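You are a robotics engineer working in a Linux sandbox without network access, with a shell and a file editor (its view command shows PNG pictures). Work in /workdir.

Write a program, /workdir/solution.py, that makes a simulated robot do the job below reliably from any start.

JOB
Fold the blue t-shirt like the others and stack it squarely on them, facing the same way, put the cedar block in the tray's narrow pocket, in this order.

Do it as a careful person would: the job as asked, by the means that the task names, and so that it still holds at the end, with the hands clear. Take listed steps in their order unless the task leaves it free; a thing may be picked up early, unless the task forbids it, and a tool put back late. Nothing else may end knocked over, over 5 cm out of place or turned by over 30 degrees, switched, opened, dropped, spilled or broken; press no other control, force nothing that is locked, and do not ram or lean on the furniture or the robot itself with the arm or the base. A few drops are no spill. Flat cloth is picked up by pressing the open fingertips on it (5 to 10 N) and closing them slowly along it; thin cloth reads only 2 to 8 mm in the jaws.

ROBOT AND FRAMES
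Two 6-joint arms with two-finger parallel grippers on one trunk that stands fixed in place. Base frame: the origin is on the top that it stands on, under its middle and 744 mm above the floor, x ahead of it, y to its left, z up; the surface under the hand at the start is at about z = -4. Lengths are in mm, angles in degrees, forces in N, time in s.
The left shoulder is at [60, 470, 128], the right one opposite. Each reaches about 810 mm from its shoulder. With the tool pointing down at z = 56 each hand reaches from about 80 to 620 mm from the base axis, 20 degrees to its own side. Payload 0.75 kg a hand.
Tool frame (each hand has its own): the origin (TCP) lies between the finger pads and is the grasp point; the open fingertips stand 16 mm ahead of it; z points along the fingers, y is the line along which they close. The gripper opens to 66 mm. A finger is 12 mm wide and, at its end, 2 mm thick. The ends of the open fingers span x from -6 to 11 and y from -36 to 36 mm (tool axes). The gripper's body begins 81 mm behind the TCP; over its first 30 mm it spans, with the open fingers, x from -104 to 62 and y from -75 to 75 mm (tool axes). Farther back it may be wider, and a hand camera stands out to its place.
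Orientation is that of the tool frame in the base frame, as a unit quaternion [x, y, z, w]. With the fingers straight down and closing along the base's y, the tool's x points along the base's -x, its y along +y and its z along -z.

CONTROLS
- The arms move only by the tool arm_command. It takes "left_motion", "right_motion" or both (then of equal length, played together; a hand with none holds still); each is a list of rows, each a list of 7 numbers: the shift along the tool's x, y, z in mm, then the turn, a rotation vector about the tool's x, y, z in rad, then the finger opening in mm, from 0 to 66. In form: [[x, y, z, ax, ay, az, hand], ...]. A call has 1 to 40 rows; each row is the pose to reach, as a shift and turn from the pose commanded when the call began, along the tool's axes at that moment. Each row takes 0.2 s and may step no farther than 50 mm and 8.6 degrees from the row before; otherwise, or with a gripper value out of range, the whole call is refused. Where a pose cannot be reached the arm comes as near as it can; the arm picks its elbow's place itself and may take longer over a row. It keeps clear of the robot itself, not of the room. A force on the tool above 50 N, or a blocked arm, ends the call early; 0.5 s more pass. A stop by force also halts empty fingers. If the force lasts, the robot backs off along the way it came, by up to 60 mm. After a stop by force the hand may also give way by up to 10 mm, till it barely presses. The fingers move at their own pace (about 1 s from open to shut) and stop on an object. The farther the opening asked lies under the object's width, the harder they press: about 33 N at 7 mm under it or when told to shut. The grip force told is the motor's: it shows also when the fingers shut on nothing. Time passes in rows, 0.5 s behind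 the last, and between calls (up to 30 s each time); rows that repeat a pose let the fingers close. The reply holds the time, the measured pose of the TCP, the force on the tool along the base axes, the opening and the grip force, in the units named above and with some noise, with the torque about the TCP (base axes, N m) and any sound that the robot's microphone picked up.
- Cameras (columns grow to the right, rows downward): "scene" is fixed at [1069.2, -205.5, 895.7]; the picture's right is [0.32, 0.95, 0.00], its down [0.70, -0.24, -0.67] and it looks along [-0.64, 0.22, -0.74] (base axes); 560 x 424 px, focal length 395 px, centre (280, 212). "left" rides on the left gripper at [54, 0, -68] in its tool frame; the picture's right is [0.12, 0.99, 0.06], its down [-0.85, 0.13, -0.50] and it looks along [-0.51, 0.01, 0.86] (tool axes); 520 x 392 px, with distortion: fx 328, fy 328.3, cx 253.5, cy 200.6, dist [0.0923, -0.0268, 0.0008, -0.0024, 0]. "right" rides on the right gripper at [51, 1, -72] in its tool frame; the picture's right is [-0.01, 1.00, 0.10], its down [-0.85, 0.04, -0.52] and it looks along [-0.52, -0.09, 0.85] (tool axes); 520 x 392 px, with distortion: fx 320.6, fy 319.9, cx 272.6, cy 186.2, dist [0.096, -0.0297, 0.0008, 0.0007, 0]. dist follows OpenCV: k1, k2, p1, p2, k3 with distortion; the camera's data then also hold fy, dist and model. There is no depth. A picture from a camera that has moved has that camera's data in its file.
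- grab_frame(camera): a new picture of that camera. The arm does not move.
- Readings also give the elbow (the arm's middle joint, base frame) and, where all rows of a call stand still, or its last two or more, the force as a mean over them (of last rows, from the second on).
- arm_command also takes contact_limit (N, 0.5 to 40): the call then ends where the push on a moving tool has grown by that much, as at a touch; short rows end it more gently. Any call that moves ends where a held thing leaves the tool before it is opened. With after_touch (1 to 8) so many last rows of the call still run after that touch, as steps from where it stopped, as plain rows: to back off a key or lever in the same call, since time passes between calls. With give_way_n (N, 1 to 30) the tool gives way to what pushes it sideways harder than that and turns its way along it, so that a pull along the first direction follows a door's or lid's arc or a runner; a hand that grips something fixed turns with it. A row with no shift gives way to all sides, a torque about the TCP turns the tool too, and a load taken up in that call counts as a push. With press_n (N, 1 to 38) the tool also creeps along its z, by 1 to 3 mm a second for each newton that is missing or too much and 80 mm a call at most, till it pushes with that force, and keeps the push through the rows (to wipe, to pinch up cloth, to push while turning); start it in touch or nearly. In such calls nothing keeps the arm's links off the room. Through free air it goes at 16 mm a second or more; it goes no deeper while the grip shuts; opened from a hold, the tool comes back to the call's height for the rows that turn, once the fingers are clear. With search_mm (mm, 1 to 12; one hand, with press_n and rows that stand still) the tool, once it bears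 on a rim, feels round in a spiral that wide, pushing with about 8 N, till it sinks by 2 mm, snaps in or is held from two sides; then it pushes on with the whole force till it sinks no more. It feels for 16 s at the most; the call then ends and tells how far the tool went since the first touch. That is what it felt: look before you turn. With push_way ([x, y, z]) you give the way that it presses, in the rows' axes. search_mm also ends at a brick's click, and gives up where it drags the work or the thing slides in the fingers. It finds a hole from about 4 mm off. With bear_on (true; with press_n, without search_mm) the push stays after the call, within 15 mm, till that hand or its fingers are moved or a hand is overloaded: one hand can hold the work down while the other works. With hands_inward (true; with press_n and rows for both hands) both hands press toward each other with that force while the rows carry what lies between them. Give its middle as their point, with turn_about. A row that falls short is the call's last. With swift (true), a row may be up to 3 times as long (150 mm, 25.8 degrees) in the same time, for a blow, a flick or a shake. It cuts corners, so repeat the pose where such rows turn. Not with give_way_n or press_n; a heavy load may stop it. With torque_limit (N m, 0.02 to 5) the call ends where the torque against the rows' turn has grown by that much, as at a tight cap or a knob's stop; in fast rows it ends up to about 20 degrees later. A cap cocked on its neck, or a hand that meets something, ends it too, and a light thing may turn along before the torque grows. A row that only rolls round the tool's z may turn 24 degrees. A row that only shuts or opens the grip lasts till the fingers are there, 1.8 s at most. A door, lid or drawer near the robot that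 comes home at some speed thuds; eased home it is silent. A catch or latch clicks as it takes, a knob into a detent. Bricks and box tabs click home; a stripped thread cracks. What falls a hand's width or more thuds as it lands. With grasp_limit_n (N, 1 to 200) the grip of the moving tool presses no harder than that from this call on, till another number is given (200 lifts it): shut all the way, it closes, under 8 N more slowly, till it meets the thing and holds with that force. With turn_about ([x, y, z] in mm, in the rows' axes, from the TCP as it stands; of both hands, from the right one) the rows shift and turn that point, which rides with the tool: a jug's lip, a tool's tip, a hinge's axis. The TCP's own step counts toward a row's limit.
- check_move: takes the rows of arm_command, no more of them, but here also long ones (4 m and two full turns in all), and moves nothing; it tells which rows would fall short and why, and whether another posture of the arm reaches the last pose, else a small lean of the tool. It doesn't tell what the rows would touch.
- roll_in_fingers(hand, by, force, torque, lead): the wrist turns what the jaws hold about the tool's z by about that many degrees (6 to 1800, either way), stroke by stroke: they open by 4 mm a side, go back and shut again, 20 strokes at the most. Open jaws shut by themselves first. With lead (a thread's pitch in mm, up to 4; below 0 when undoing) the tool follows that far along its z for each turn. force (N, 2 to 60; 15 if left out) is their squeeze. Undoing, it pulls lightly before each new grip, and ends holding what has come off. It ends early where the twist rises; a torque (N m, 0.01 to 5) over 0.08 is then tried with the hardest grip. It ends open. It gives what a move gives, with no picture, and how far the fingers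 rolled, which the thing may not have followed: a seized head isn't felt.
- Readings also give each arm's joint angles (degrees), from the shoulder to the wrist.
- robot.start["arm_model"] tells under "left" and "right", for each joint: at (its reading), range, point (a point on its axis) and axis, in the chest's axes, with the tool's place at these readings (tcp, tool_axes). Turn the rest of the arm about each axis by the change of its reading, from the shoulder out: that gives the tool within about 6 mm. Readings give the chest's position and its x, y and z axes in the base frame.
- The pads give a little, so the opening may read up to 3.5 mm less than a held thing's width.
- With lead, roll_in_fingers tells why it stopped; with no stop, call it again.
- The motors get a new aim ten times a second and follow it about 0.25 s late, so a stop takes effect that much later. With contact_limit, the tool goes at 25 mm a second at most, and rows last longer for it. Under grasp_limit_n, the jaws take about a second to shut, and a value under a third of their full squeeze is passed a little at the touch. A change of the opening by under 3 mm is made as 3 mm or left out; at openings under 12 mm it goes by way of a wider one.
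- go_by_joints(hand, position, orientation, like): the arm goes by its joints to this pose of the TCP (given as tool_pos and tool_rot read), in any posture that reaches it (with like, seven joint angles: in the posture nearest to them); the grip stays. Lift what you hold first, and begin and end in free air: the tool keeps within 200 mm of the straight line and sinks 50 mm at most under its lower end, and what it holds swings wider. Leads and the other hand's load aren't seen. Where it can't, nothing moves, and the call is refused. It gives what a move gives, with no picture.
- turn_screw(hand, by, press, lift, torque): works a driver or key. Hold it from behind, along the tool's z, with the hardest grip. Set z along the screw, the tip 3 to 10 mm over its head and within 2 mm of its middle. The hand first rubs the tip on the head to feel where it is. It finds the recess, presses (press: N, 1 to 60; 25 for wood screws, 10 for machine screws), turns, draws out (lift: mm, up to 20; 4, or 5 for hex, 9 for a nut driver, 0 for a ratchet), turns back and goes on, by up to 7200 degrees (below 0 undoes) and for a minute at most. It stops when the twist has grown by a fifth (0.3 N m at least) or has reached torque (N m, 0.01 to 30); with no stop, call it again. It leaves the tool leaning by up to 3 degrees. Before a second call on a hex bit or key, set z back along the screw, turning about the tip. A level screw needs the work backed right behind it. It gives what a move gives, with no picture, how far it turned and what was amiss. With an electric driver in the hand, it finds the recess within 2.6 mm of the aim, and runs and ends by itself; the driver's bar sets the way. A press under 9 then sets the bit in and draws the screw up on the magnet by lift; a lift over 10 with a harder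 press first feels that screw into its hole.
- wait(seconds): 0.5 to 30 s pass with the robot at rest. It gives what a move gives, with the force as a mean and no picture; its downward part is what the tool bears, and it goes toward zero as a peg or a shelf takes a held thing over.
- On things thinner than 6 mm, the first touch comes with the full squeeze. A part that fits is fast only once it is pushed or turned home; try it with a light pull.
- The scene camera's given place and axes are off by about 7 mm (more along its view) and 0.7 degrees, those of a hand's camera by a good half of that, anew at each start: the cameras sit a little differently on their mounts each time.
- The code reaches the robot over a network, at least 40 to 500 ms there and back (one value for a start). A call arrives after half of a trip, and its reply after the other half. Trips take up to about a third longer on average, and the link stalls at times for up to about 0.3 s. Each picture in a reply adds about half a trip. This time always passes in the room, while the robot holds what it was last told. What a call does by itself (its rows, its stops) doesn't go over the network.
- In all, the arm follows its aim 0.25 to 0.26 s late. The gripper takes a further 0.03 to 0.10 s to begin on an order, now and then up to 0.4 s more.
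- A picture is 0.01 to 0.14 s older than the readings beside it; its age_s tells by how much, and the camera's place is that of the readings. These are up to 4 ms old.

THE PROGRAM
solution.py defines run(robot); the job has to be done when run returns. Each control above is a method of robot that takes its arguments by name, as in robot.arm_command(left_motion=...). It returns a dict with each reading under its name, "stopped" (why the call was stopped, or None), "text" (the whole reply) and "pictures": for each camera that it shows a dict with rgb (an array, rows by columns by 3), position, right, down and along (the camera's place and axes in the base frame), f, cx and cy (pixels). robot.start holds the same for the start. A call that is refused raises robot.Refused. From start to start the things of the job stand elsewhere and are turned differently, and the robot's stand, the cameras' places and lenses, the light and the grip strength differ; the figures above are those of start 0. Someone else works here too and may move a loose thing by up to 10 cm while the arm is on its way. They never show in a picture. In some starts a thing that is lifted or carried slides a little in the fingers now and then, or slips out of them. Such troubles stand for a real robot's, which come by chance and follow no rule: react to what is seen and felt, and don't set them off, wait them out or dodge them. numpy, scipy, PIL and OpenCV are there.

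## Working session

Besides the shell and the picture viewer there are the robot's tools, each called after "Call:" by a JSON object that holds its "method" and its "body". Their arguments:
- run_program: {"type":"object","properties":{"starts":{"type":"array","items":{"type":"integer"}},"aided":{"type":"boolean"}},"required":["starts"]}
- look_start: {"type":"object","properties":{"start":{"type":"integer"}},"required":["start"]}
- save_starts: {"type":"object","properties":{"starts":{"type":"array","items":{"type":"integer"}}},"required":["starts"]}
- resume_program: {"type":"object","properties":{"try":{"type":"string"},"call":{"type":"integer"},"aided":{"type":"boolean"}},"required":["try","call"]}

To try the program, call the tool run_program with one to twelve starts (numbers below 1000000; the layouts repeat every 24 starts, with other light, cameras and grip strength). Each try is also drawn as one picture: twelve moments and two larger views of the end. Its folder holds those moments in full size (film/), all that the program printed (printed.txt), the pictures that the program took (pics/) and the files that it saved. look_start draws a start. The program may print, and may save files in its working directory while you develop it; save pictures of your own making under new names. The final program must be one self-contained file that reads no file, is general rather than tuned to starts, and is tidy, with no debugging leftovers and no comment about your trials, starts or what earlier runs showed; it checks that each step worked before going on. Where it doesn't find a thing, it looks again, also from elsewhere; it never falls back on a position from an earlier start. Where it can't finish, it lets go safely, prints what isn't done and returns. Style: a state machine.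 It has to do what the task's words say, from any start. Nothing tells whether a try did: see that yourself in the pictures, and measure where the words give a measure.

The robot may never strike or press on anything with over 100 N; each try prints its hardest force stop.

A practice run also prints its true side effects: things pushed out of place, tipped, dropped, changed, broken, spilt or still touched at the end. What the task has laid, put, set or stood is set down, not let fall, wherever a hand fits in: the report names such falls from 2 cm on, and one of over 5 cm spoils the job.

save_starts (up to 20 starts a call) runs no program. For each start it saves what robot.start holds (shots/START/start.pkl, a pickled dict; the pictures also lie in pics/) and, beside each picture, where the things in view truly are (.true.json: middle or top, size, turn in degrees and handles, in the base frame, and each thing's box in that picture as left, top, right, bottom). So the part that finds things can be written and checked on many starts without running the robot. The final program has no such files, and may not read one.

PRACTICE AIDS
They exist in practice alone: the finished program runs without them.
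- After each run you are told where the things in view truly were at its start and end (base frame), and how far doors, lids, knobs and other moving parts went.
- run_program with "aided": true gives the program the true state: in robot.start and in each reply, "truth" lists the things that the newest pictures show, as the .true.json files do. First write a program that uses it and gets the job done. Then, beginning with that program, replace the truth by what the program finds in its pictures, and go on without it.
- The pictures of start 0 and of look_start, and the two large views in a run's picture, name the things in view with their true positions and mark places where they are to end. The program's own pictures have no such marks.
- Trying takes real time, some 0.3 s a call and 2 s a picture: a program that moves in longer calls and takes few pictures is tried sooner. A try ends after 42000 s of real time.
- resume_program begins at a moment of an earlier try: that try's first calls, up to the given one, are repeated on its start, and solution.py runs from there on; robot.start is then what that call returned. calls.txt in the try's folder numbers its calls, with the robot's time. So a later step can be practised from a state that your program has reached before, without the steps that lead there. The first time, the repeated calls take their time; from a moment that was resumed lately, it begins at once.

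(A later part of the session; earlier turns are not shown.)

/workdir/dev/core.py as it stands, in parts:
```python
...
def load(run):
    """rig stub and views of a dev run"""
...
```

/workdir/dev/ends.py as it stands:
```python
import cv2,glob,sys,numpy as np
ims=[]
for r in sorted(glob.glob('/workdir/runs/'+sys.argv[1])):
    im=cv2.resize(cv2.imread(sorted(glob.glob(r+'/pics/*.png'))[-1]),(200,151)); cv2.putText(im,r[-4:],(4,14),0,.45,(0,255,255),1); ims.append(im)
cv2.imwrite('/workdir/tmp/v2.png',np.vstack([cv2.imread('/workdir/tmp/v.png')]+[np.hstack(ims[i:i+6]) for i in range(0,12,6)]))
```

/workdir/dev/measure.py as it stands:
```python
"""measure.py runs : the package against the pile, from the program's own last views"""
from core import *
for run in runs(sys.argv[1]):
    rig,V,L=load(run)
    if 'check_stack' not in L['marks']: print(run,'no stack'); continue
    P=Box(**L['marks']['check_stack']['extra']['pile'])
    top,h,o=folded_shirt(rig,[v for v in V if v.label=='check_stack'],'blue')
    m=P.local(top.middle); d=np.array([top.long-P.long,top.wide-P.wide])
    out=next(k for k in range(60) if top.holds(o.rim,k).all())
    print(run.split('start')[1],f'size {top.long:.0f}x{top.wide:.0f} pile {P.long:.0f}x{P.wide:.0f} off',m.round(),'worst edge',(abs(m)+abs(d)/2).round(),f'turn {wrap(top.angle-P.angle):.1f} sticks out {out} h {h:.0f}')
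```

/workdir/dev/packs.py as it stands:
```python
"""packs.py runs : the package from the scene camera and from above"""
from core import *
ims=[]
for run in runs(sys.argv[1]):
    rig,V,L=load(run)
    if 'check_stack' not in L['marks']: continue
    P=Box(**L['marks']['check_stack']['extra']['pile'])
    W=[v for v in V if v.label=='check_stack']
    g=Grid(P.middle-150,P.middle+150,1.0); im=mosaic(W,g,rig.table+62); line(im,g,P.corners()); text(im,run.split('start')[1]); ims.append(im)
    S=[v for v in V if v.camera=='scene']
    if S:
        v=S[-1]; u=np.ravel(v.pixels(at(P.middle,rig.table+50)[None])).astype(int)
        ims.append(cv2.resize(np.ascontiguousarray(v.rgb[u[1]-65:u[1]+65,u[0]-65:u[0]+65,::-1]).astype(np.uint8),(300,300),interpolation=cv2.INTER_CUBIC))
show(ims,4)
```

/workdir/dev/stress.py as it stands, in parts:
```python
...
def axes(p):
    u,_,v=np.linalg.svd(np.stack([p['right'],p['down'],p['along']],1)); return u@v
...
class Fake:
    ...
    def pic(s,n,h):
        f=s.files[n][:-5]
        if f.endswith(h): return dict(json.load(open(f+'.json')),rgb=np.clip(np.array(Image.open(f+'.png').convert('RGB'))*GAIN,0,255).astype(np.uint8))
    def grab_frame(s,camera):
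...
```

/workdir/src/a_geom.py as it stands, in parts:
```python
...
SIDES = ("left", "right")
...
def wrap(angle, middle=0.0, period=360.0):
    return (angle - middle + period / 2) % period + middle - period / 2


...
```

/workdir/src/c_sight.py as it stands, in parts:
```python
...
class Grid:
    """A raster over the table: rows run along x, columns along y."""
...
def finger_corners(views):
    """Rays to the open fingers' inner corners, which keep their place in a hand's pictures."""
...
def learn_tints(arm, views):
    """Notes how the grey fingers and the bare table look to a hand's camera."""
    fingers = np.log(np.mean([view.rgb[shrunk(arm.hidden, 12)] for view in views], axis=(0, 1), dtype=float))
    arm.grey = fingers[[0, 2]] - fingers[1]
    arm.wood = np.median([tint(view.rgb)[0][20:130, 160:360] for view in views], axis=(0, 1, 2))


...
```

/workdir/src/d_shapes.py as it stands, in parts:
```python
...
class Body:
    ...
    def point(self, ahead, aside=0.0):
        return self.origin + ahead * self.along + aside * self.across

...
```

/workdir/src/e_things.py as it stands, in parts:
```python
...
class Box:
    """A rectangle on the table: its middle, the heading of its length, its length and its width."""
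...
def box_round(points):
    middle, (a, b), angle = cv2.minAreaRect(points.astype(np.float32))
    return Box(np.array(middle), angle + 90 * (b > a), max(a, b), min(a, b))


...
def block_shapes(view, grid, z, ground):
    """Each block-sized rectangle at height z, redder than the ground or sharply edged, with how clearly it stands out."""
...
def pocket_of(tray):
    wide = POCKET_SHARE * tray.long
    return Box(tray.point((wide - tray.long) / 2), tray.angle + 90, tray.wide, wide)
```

```bash
cd /workdir && sed -i "s/convert('RGB'))\*GAIN/convert('RGB'))*(1 if 54<n<75 and json.load(open(f+'.json'))['position'][2]>280 else GAIN)/" dev/stress.py && cat > dev/t8.py <<'E'
from core import *
grid = Grid((-100, -750), (750, 750), 2.0)
def tryit(f,*a):
    try: return f(*a)
    except Trouble as t: return None
vec=lambda b: np.r_[b.middle,b.long,b.wide] if b else np.full(4,999.)
run,gain=sys.argv[1],float(sys.argv[2]); R=[]
for g in(1,gain):
    rig,V,L=load('/workdir/runs/'+run); r={}
    for v in V: v.rgb=np.clip(v.rgb*g,0,255)
    for h,a in rig.arms.items():
        G=[v for v in V if v.label=='gauge' and v.camera==h]; finger_corners(G); learn_tints(a,G)
    clip=[float(np.mean([(v.rgb[20:130,160:360,0]>253).mean() for v in V if v.label=='gauge' and v.camera==h]).round(2)) for h in SIDES]
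    S=[(s,b) for v in V if v.label=='park_block' and v.position[2]>280 for s,b in block_shapes(v,grid,rig.table,v.arm.wood)]
    s,b=max(S,key=lambda x:x[0],default=(0,None)); print(run,g,'clipped',clip,'search',round(s,2),vec(b))
    for v in V[:-1]:
        if v.state in('park_block','place_block') and v.position[2]<230: r['block',v.n]=vec(tryit(block_near,rig,v,v.position[:2]+.3*v.axes[:2,2]*v.position[2]))
    r['pocket']=vec(tryit(block_in,rig,V[-1],pocket_of(Box(**L['marks']['place_block']['extra']['tray']))))
    for lab,k,dye in(('survey',3,'green'),('fetch_tray+',4,'green'),('check_stack',4,'blue')):
        W=[v for v in V if v.label==lab][-k:]; x=tryit(folded_shirt,rig,W,dye); r[lab]=vec(x and x[0])
        if x: r[lab,'tray']=vec(tryit(find_tray,rig,W,[(x[0].point(30),wrap(x[0].angle+180))]))
    I=[v for v in V if v.state=='inspect']
    for k in range(0,len(I),6): o=tryit(find_shirt,rig,I[k:k+6]); r['shirt',k]=vec(o and box_round(o.points))
    R.append(r)
for k in R[0]:
    if k in R[1] and abs(R[0][k]-R[1][k]).max()>6: print('  ',run,k,R[0][k],R[1][k])
E
cd dev; printf '%s\n' "063_start6014 1.35" "063_start6015 1.4" "063_start6013 1.45" "063_start6011 1.6" "063_start6007 1.5" "063_start6004 1.5" "063_start6017 1.7" "063_start6012 1.7" | timeout 570 xargs -P2 -L1 python3 t8.py
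```

```text
063_start6015 1 clipped [0.0, 0.25] search 0.78 [350.4 335.5  40.   32.2]
063_start6015 1.4 clipped [0.91, 0.99] search 0.56 [350.  336.   39.6  33.9]
063_start6014 1 clipped [0.72, 0.01] search 0.56 [409.  404.   41.   32.5]
063_start6014 1.35 clipped [1.0, 0.99] search 0.79 [408.  403.   41.   32.5]
   063_start6014 ('block', 68) [411.5 404.2  40.7  30.5] [407.2 399.6  40.3  20.5]
063_start6013 1 clipped [0.04, 0.0] search 0.78 [342.6 417.1  43.2  31.6]
063_start6013 1.45 clipped [1.0, 0.98] search 0.47 [341.1 420.2  50.5  34.2]
   063_start6013 ('block', 72) [135.1 -83.9  40.2  30.2] [136.1 -80.3  41.   37. ]
   063_start6013 ('block', 270) [134.8 -81.4  40.6  30.7] [135.  -85.7  41.   39. ]
   063_start6013 check_stack [ 346.8 -209.6  217.3  178.3] [ 346.7 -210.7  220.3  184.4]
   063_start6013 ('shirt', 12) [343.2  98.1 451.6 433.3] [337.6 129.7 455.1 427.6]
063_start6011 1 clipped [0.0, 0.0] search 0.73 [421.6 308.4  42.7  33.1]
063_start6011 1.6 clipped [1.0, 1.0] search 0.41 [400.2 318.4  31.3  17.9]
063_start6004 1 clipped [0.38, 0.48] search 0.82 [320.4 426.8  41.1  32.2]
063_start6004 1.5 clipped [0.99, 0.96] search 0.78 [318.1 425.4  40.9  33.7]
   063_start6004 pocket [ 168.1 -270.3   40.2   29.3] [ 168.4 -270.1   40.    36. ]
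   063_start6004 fetch_tray+ [ 342.1 -207.7  215.4  178.1] [999. 999. 999. 999.]
063_start6007 1 clipped [0.83, 0.12] search 0.65 [441.3 426.8  37.   32.2]
063_start6007 1.5 clipped [1.0, 1.0] search 0.7 [441.4 425.8  42.   36.7]
   063_start6007 ('block', 66) [446.2 432.1  36.4  31. ] [442.7 433.   42.9  33.8]
   063_start6007 check_stack [ 336.1 -192.   207.2  166.3] [ 337.2 -192.4  212.5  173.7]
063_start6017 1 clipped [0.0, 0.0] search 0.78 [420.2 389.9  39.8  29.6]
063_start6017 1.7 clipped [1.0, 1.0] search 0.67 [415.  392.   40.2  30.4]
   063_start6017 ('block', 60) [421.4 390.3  38.8  28.6] [415.5 390.3  42.7  40. ]
   063_start6017 ('block', 72) [135.7 -87.2  39.8  29.4] [136.4 -84.4  46.9  33.5]
   063_start6017 ('block', 284) [135.8 -87.9  40.   28.8] [135.3 -91.1  45.   35.4]
   063_start6017 survey [ 433.1 -462.5  214.7  179.4] [999. 999. 999. 999.]
   063_start6017 fetch_tray+ [ 360.4 -212.4  215.6  180.3] [999. 999. 999. 999.]
063_start6012 1 clipped [0.0, 0.0] search 0.8 [346.5 349.3  40.3  31. ]
063_start6012 1.7 clipped [0.99, 1.0] search 0.36 [342.  351.   46.7  38.2]
   063_start6012 ('block', 87) [134.8 -85.3  40.9  30.4] [135.9 -80.8  44.1  37.9]
   063_start6012 ('block', 308) [134.5 -84.8  40.9  31.3] [133.2 -95.7  47.2  33.2]
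   063_start6012 ('block', 310) [134.7 -84.7  39.7  29.5] [132.9 -96.2  47.2  32.9]
```

```bash
cd /workdir && cat src/[a-y]_*.py > solution.py && python3 -B -c "import solution" && cp solution.py tmp/solution_065.py && md5sum solution.py; rm -rf tmp/stress tmp/colv*.pkl tmp/colb*.pkl
```

```text
409b7920fa8d6ec899c81d71d9519b3f  solution.py
```

Call:
{"method": "run_program", "body": {"starts": [6019,6020,6021,6022,6023,6024,6025,6026,6027,6028,6029,6030]}}

```text
start 6019: the program ran to its end; ended at 507 s after 272 calls; force stops 0; side effects: none; picture: runs/065_start6019/film.png
truly, at the start (base frame, mm): blue whale t-shirt middle [333.0, 363.0, 29.0], its own corners (two of the hem, then the upper outer ends) [[300.0, 357.0, 6.0], [324.0, 346.0, -1.0], [377.0, 269.0, -1.0], [322.0, 466.0, 0.0]], the middle of its top edge [379.0, 373.0, 0.0], 21% lying open; cedar block middle [205.0, 291.0, 8.0], turned -67.0 degrees; tray's narrow pocket top [286.0, -477.0, 3.0], turned 113.0 degrees; folded green t-shirt middle [436.0, -415.0, 33.0]; folded yellow t-shirt middle [437.0, -411.0, 13.0]; bamboo wardrobe tray middle [404.0, -427.0, 6.0], turned 113.0 degrees
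truly, at the end (base frame, mm): blue whale t-shirt middle [449.0, -396.0, 54.0], its own corners (two of the hem, then the upper outer ends) [[375.0, -431.0, 44.0], [363.0, -417.0, 45.0], [413.0, -441.0, 56.0], [417.0, -347.0, 40.0]], the middle of its top edge [344.0, -450.0, 45.0], 28% lying open; cedar block middle [289.0, -473.0, 13.0], turned 116.0 degrees; tray's narrow pocket top [289.0, -469.0, 3.0], turned 115.0 degrees; folded green t-shirt middle [438.0, -400.0, 31.0]; bamboo wardrobe tray middle [405.0, -414.0, 6.0], turned 115.0 degrees; folded yellow t-shirt middle [440.0, -399.0, 12.0]
Done.

start 6020: the program ran to its end; ended at 444 s after 284 calls; force stops 0; side effects: none; picture: runs/065_start6020/film.png
truly, at the start (base frame, mm): blue whale t-shirt middle [381.0, 499.0, 28.0], its own corners (two of the hem, then the upper outer ends) [[355.0, 477.0, 6.0], [381.0, 480.0, -1.0], [466.0, 439.0, -1.0], [320.0, 583.0, 0.0]], the middle of its top edge [416.0, 530.0, 0.0], 21% lying open; cedar block middle [171.0, 365.0, 9.0], turned -90.0 degrees; tray's narrow pocket top [309.0, -424.0, 3.0], turned 102.0 degrees; folded green t-shirt middle [466.0, -400.0, 32.0]; folded yellow t-shirt middle [468.0, -397.0, 13.0]; bamboo wardrobe tray middle [430.0, -399.0, 6.0], turned 102.0 degrees
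truly, at the end (base frame, mm): blue whale t-shirt middle [474.0, -383.0, 52.0], its own corners (two of the hem, then the upper outer ends) [[382.0, -426.0, 44.0], [389.0, -343.0, 52.0], [443.0, -420.0, 53.0], [456.0, -351.0, 41.0]], the middle of its top edge [367.0, -416.0, 49.0], 27% lying open; cedar block middle [314.0, -416.0, 14.0], turned 103.0 degrees; tray's narrow pocket top [314.0, -416.0, 3.0], turned 104.0 degrees; folded green t-shirt middle [470.0, -386.0, 31.0]; bamboo wardrobe tray middle [434.0, -386.0, 6.0], turned 104.0 degrees; folded yellow t-shirt middle [471.0, -383.0, 12.0]
Done.

start 6021: the program ran to its end; ended at 450 s after 312 calls; force stops 0; side effects: none; picture: runs/065_start6021/film.png
truly, at the start (base frame, mm): blue whale t-shirt middle [593.0, 334.0, 26.0], its own corners (two of the hem, then the upper outer ends) [[562.0, 321.0, 4.0], [588.0, 315.0, -3.0], [655.0, 250.0, -3.0], [561.0, 432.0, -3.0]], the middle of its top edge [636.0, 353.0, -3.0], 21% lying open; cedar block middle [419.0, 431.0, 7.0], turned -179.0 degrees; tray's narrow pocket top [323.0, -448.0, 1.0], turned 90.0 degrees; folded green t-shirt middle [479.0, -452.0, 31.0]; folded yellow t-shirt middle [481.0, -450.0, 11.0]; bamboo wardrobe tray middle [457.0, -447.0, 4.0], turned 90.0 degrees
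truly, at the end (base frame, mm): blue whale t-shirt middle [500.0, -435.0, 52.0], its own corners (two of the hem, then the upper outer ends) [[392.0, -458.0, 42.0], [400.0, -394.0, 43.0], [466.0, -464.0, 53.0], [478.0, -396.0, 40.0]], the middle of its top edge [393.0, -434.0, 49.0], 28% lying open; cedar block middle [325.0, -434.0, 13.0], turned 91.0 degrees; tray's narrow pocket top [325.0, -434.0, 1.0], turned 91.0 degrees; folded green t-shirt middle [481.0, -436.0, 29.0]; bamboo wardrobe tray middle [459.0, -431.0, 4.0], turned 91.0 degrees; folded yellow t-shirt middle [484.0, -433.0, 10.0]
return_tray: a move ended early: stopped in row 8 (right hand): the held thing left the tool; the commanded pose is now the measured one
Done.

start 6022: the program ran to its end; ended at 401 s after 278 calls; force stops 0; side effects: none; picture: runs/065_start6022/film.png
truly, at the start (base frame, mm): blue whale t-shirt middle [452.0, 491.0, 25.0], its own corners (two of the hem, then the upper outer ends) [[422.0, 475.0, 3.0], [449.0, 472.0, -4.0], [522.0, 414.0, -4.0], [411.0, 586.0, -3.0]], the middle of its top edge [493.0, 514.0, -3.0], 22% lying open; cedar block middle [248.0, 483.0, 6.0], turned 149.0 degrees; tray's narrow pocket top [405.0, -231.0, 0.0], turned 84.0 degrees; folded green t-shirt middle [554.0, -247.0, 29.0]; bamboo wardrobe tray middle [523.0, -243.0, 2.0], turned 84.0 degrees; folded yellow t-shirt middle [557.0, -245.0, 9.0]
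truly, at the end (base frame, mm): blue whale t-shirt middle [570.0, -245.0, 49.0], its own corners (two of the hem, then the upper outer ends) [[470.0, -251.0, 41.0], [480.0, -206.0, 40.0], [515.0, -286.0, 50.0], [561.0, -189.0, 36.0]], the middle of its top edge [458.0, -248.0, 46.0], 26% lying open; cedar block middle [415.0, -224.0, 11.0], turned 81.0 degrees; tray's narrow pocket top [414.0, -226.0, 0.0], turned 88.0 degrees; folded green t-shirt middle [564.0, -234.0, 28.0]; bamboo wardrobe tray middle [532.0, -231.0, 2.0], turned 88.0 degrees; folded yellow t-shirt middle [566.0, -231.0, 9.0]
Done.

start 6023: the program ran to its end; ended at 451 s after 316 calls; force stops 0; side effects: none; picture: runs/065_start6023/film.png
truly, at the start (base frame, mm): blue whale t-shirt middle [274.0, 418.0, 22.0], its own corners (two of the hem, then the upper outer ends) [[241.0, 410.0, 0.0], [266.0, 401.0, -7.0], [323.0, 327.0, -7.0], [258.0, 521.0, -6.0]], the middle of its top edge [320.0, 431.0, -6.0], 21% lying open; cedar block middle [162.0, 358.0, 3.0], turned 141.0 degrees; tray's narrow pocket top [286.0, -444.0, -3.0], turned 122.0 degrees; folded green t-shirt middle [426.0, -358.0, 27.0]; bamboo wardrobe tray middle [396.0, -376.0, 0.0], turned 122.0 degrees; folded yellow t-shirt middle [427.0, -355.0, 7.0]
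truly, at the end (base frame, mm): blue whale t-shirt middle [444.0, -336.0, 46.0], its own corners (two of the hem, then the upper outer ends) [[374.0, -394.0, 38.0], [335.0, -350.0, 39.0], [419.0, -400.0, 45.0], [400.0, -305.0, 34.0]], the middle of its top edge [351.0, -396.0, 39.0], 27% lying open; cedar block middle [287.0, -439.0, 8.0], turned 124.0 degrees; tray's narrow pocket top [289.0, -438.0, -3.0], turned 122.0 degrees; folded green t-shirt middle [431.0, -347.0, 25.0]; bamboo wardrobe tray middle [398.0, -368.0, 0.0], turned 122.0 degrees; folded yellow t-shirt middle [432.0, -344.0, 6.0]
Done.

start 6024: the program ran to its end; ended at 434 s after 275 calls; force stops 0; side effects: none; picture: runs/065_start6024/film.png
truly, at the start (base frame, mm): blue whale t-shirt middle [613.0, 427.0, 26.0], its own corners (two of the hem, then the upper outer ends) [[581.0, 417.0, 4.0], [606.0, 409.0, -3.0], [667.0, 338.0, -3.0], [591.0, 528.0, -3.0]], the middle of its top edge [658.0, 442.0, -3.0], 21% lying open; cedar block middle [403.0, 456.0, 7.0], turned -170.0 degrees; tray's narrow pocket top [443.0, -392.0, 1.0], turned 113.0 degrees; bamboo wardrobe tray middle [557.0, -343.0, 4.0], turned 113.0 degrees; folded green t-shirt middle [608.0, -343.0, 30.0]; folded yellow t-shirt middle [590.0, -328.0, 10.0]
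truly, at the end (base frame, mm): blue whale t-shirt middle [618.0, -335.0, 49.0], its own corners (two of the hem, then the upper outer ends) [[532.0, -421.0, 40.0], [519.0, -345.0, 44.0], [602.0, -389.0, 49.0], [588.0, -299.0, 38.0]], the middle of its top edge [518.0, -385.0, 48.0], 28% lying open; cedar block middle [449.0, -389.0, 12.0], turned 113.0 degrees; tray's narrow pocket top [443.0, -386.0, 1.0], turned 114.0 degrees; bamboo wardrobe tray middle [557.0, -335.0, 4.0], turned 114.0 degrees; folded green t-shirt middle [611.0, -336.0, 27.0]; folded yellow t-shirt middle [592.0, -320.0, 10.0]
Done.

start 6025: the program ran to its end; ended at 390 s after 273 calls; force stops 0; side effects: none; picture: runs/065_start6025/film.png
truly, at the start (base frame, mm): blue whale t-shirt middle [586.0, 343.0, 25.0], its own corners (two of the hem, then the upper outer ends) [[553.0, 335.0, 3.0], [578.0, 326.0, -4.0], [637.0, 253.0, -5.0], [567.0, 445.0, -4.0]], the middle of its top edge [631.0, 357.0, -4.0], 21% lying open; cedar block middle [399.0, 393.0, 6.0], turned -162.0 degrees; tray's narrow pocket top [235.0, -319.0, -1.0], turned 88.0 degrees; folded green t-shirt middle [395.0, -324.0, 29.0]; folded yellow t-shirt middle [397.0, -322.0, 9.0]; bamboo wardrobe tray middle [361.0, -322.0, 2.0], turned 88.0 degrees
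truly, at the end (base frame, mm): blue whale t-shirt middle [418.0, -330.0, 50.0], its own corners (two of the hem, then the upper outer ends) [[325.0, -339.0, 40.0], [328.0, -276.0, 40.0], [371.0, -351.0, 48.0], [413.0, -291.0, 37.0]], the middle of its top edge [304.0, -328.0, 46.0], 28% lying open; cedar block middle [244.0, -321.0, 11.0], turned 89.0 degrees; tray's narrow pocket top [243.0, -316.0, -1.0], turned 89.0 degrees; folded green t-shirt middle [404.0, -327.0, 27.0]; folded yellow t-shirt middle [406.0, -324.0, 9.0]; bamboo wardrobe tray middle [369.0, -319.0, 2.0], turned 89.0 degrees
Done.

start 6026: the program ran to its end; ended at 491 s after 267 calls; force stops 0; side effects: none; picture: runs/065_start6026/film.png
truly, at the start (base frame, mm): blue whale t-shirt middle [549.0, 512.0, 26.0], its own corners (two of the hem, then the upper outer ends) [[520.0, 495.0, 4.0], [546.0, 493.0, -3.0], [621.0, 436.0, -4.0], [507.0, 606.0, -3.0]], the middle of its top edge [590.0, 536.0, -3.0], 21% lying open; cedar block middle [386.0, 394.0, 5.0], turned 167.0 degrees; tray's narrow pocket top [393.0, -342.0, 0.0], turned 98.0 degrees; folded green t-shirt middle [551.0, -321.0, 30.0]; bamboo wardrobe tray middle [517.0, -325.0, 3.0], turned 98.0 degrees; folded yellow t-shirt middle [553.0, -318.0, 10.0]
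truly, at the end (base frame, mm): blue whale t-shirt middle [559.0, -315.0, 50.0], its own corners (two of the hem, then the upper outer ends) [[456.0, -357.0, 40.0], [469.0, -292.0, 41.0], [535.0, -362.0, 51.0], [520.0, -276.0, 37.0]], the middle of its top edge [448.0, -335.0, 49.0], 27% lying open; cedar block middle [398.0, -332.0, 10.0], turned 101.0 degrees; tray's narrow pocket top [397.0, -331.0, 0.0], turned 101.0 degrees; bamboo wardrobe tray middle [520.0, -307.0, 3.0], turned 101.0 degrees; folded green t-shirt middle [556.0, -302.0, 28.0]; folded yellow t-shirt middle [557.0, -300.0, 10.0]
Done.

start 6027: the program ran to its end; ended at 464 s after 288 calls; force stops 0; side effects: none; picture: runs/065_start6027/film.png
truly, at the start (base frame, mm): blue whale t-shirt middle [405.0, 506.0, 22.0], its own corners (two of the hem, then the upper outer ends) [[376.0, 488.0, 0.0], [403.0, 487.0, -7.0], [480.0, 434.0, -7.0], [356.0, 597.0, -7.0]], the middle of its top edge [444.0, 532.0, -7.0], 22% lying open; cedar block middle [215.0, 395.0, 3.0], turned -7.0 degrees; tray's narrow pocket top [382.0, -286.0, -3.0], turned 67.0 degrees; folded green t-shirt middle [525.0, -346.0, 26.0]; bamboo wardrobe tray middle [495.0, -333.0, 0.0], turned 67.0 degrees; folded yellow t-shirt middle [528.0, -345.0, 6.0]
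truly, at the end (base frame, mm): blue whale t-shirt middle [541.0, -351.0, 49.0], its own corners (two of the hem, then the upper outer ends) [[448.0, -316.0, 38.0], [473.0, -276.0, 37.0], [486.0, -370.0, 42.0], [541.0, -310.0, 34.0]], the middle of its top edge [440.0, -308.0, 50.0], 27% lying open; cedar block middle [393.0, -280.0, 7.0], turned -111.0 degrees; tray's narrow pocket top [392.0, -278.0, -3.0], turned 69.0 degrees; folded green t-shirt middle [534.0, -339.0, 24.0]; bamboo wardrobe tray middle [506.0, -321.0, 0.0], turned 69.0 degrees; folded yellow t-shirt middle [537.0, -338.0, 6.0]
Done.

start 6028: the program ran to its end; ended at 368 s after 260 calls; force stops 0; side effects: none; picture: runs/065_start6028/film.png
truly, at the start (base frame, mm): blue whale t-shirt middle [507.0, 362.0, 27.0], its own corners (two of the hem, then the upper outer ends) [[475.0, 353.0, 5.0], [500.0, 344.0, -2.0], [559.0, 271.0, -2.0], [488.0, 464.0, -2.0]], the middle of its top edge [553.0, 375.0, -2.0], 21% lying open; cedar block middle [326.0, 426.0, 7.0], turned -29.0 degrees; tray's narrow pocket top [164.0, -270.0, 1.0], turned 86.0 degrees; folded green t-shirt middle [321.0, -283.0, 31.0]; folded yellow t-shirt middle [323.0, -280.0, 11.0]; bamboo wardrobe tray middle [288.0, -279.0, 4.0], turned 86.0 degrees
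truly, at the end (base frame, mm): blue whale t-shirt middle [340.0, -287.0, 51.0], its own corners (two of the hem, then the upper outer ends) [[224.0, -305.0, 42.0], [248.0, -227.0, 47.0], [323.0, -327.0, 50.0], [329.0, -249.0, 43.0]], the middle of its top edge [238.0, -266.0, 48.0], 27% lying open; cedar block middle [173.0, -274.0, 12.0], turned 86.0 degrees; tray's narrow pocket top [171.0, -271.0, 1.0], turned 86.0 degrees; folded green t-shirt middle [328.0, -287.0, 30.0]; folded yellow t-shirt middle [331.0, -286.0, 11.0]; bamboo wardrobe tray middle [295.0, -279.0, 4.0], turned 86.0 degrees
Done.

start 6029: the program ran to its end; ended at 449 s after 260 calls; force stops 0; side effects: none; picture: runs/065_start6029/film.png
truly, at the start (base frame, mm): blue whale t-shirt middle [446.0, 331.0, 29.0], its own corners (two of the hem, then the upper outer ends) [[418.0, 311.0, 7.0], [445.0, 312.0, 0.0], [525.0, 263.0, 0.0], [394.0, 420.0, 0.0]], the middle of its top edge [484.0, 359.0, 0.0], 21% lying open; cedar block middle [347.0, 244.0, 9.0], turned -105.0 degrees; tray's narrow pocket top [310.0, -286.0, 3.0], turned 52.0 degrees; folded green t-shirt middle [423.0, -377.0, 33.0]; folded yellow t-shirt middle [426.0, -376.0, 13.0]; bamboo wardrobe tray middle [402.0, -358.0, 6.0], turned 52.0 degrees
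truly, at the end (base frame, mm): blue whale t-shirt middle [440.0, -376.0, 54.0], its own corners (two of the hem, then the upper outer ends) [[322.0, -337.0, 43.0], [387.0, -289.0, 44.0], [403.0, -376.0, 51.0], [438.0, -334.0, 42.0]], the middle of its top edge [346.0, -324.0, 57.0], 29% lying open; cedar block middle [318.0, -286.0, 13.0], turned 53.0 degrees; tray's narrow pocket top [317.0, -285.0, 3.0], turned 53.0 degrees; folded green t-shirt middle [432.0, -374.0, 31.0]; folded yellow t-shirt middle [435.0, -373.0, 13.0]; bamboo wardrobe tray middle [410.0, -355.0, 6.0], turned 53.0 degrees
Done.

start 6030: the program ran to its end; ended at 440 s after 285 calls; force stops 0; side effects: none; picture: runs/065_start6030/film.png
truly, at the start (base frame, mm): blue whale t-shirt middle [384.0, 557.0, 27.0], its own corners (two of the hem, then the upper outer ends) [[360.0, 533.0, 5.0], [386.0, 538.0, -2.0], [474.0, 505.0, -2.0], [316.0, 635.0, -2.0]], the middle of its top edge [416.0, 591.0, -1.0], 21% lying open; cedar block middle [208.0, 496.0, 7.0], turned -57.0 degrees; tray's narrow pocket top [372.0, -263.0, 2.0], turned 106.0 degrees; bamboo wardrobe tray middle [499.0, -227.0, 5.0], turned 106.0 degrees; folded green t-shirt middle [533.0, -218.0, 32.0]; folded yellow t-shirt middle [534.0, -215.0, 12.0]
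truly, at the end (base frame, mm): blue whale t-shirt middle [546.0, -201.0, 51.0], its own corners (two of the hem, then the upper outer ends) [[446.0, -248.0, 43.0], [438.0, -176.0, 42.0], [539.0, -214.0, 52.0], [524.0, -161.0, 37.0]], the middle of its top edge [443.0, -233.0, 49.0], 27% lying open; cedar block middle [377.0, -250.0, 13.0], turned 107.0 degrees; tray's narrow pocket top [376.0, -249.0, 2.0], turned 106.0 degrees; bamboo wardrobe tray middle [502.0, -212.0, 5.0], turned 106.0 degrees; folded green t-shirt middle [538.0, -202.0, 30.0]; folded yellow t-shirt middle [539.0, -199.0, 11.0]
Done.
```

Call:
{"method": "save_starts", "body": {"starts": [6019,6020,6021,6022,6023,6024,6025,6026,6027,6028,6029,6030]}}

```text
shots/6019: start.pkl, pics/000_scene.true.json, pics/000_right.true.json, pics/000_left.true.json
shots/6020: start.pkl, pics/000_scene.true.json, pics/000_right.true.json, pics/000_left.true.json
shots/6021: start.pkl, pics/000_scene.true.json, pics/000_right.true.json, pics/000_left.true.json
shots/6022: start.pkl, pics/000_scene.true.json, pics/000_right.true.json, pics/000_left.true.json
shots/6023: start.pkl, pics/000_scene.true.json, pics/000_right.true.json, pics/000_left.true.json
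shots/6024: start.pkl, pics/000_scene.true.json, pics/000_right.true.json, pics/000_left.true.json
shots/6025: start.pkl, pics/000_scene.true.json, pics/000_right.true.json, pics/000_left.true.json
shots/6026: start.pkl, pics/000_scene.true.json, pics/000_right.true.json, pics/000_left.true.json
shots/6027: start.pkl, pics/000_scene.true.json, pics/000_right.true.json, pics/000_left.true.json
shots/6028: start.pkl, pics/000_scene.true.json, pics/000_right.true.json, pics/000_left.true.json
shots/6029: start.pkl, pics/000_scene.true.json, pics/000_right.true.json, pics/000_left.true.json
shots/6030: start.pkl, pics/000_scene.true.json, pics/000_right.true.json, pics/000_left.true.json
```

```bash
cd /workdir && ls runs | grep ^065 | timeout 560 xargs -P2 -n1 python3 dev/replay.py | tr '\n' ' '
```

```text
/workdir/runs/065_start6020 Done. /workdir/runs/065_start6019 Done. /workdir/runs/065_start6022 Done. /workdir/runs/065_start6021 Done. /workdir/runs/065_start6023 Done. /workdir/runs/065_start6024 Done. /workdir/runs/065_start6025 Done. /workdir/runs/065_start6026 Done. /workdir/runs/065_start6027 Done. /workdir/runs/065_start6028 Done. /workdir/runs/065_start6029 Done. /workdir/runs/065_start6030 Done. 
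```

```bash
cd /workdir/dev && python3 packs.py '065_*'; python3 measure.py '065_*'; python3 ends.py '065_*'
```

```text
6019 size 223x171 pile 215x179 off [-6. -3.] worst edge [10.  7.] turn -2.3 sticks out 8 h 74
6020 size 211x187 pile 211x178 off [-0. -3.] worst edge [1. 8.] turn -4.3 sticks out 3 h 68
6021 size 212x182 pile 213x178 off [-13.  -1.] worst edge [13.  3.] turn -0.2 sticks out 5 h 74
6022 size 215x171 pile 212x178 off [-2.  9.] worst edge [ 3. 12.] turn -2.6 sticks out 5 h 68
6023 size 217x183 pile 216x180 off [-8. -7.] worst edge [9. 8.] turn -0.6 sticks out 5 h 66
6024 size 212x174 pile 213x181 off [ 1. -1.] worst edge [2. 4.] turn -2.0 sticks out 5 h 70
6025 size 218x189 pile 215x179 off [-6.  1.] worst edge [8. 5.] turn -1.4 sticks out 5 h 70
6026 size 201x172 pile 214x180 off [ 8. 11.] worst edge [15. 15.] turn -5.2 sticks out 3 h 74
6027 size 213x174 pile 218x180 off [-6.  5.] worst edge [9. 8.] turn -1.2 sticks out 4 h 78
6028 size 207x181 pile 213x178 off [-3. -1.] worst edge [6. 2.] turn -4.6 sticks out 3 h 68
6029 size 208x193 pile 215x180 off [1. 1.] worst edge [4. 8.] turn -0.3 sticks out 5 h 72
6030 size 203x173 pile 214x178 off [-2.  2.] worst edge [7. 5.] turn -4.7 sticks out 5 h 74
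```

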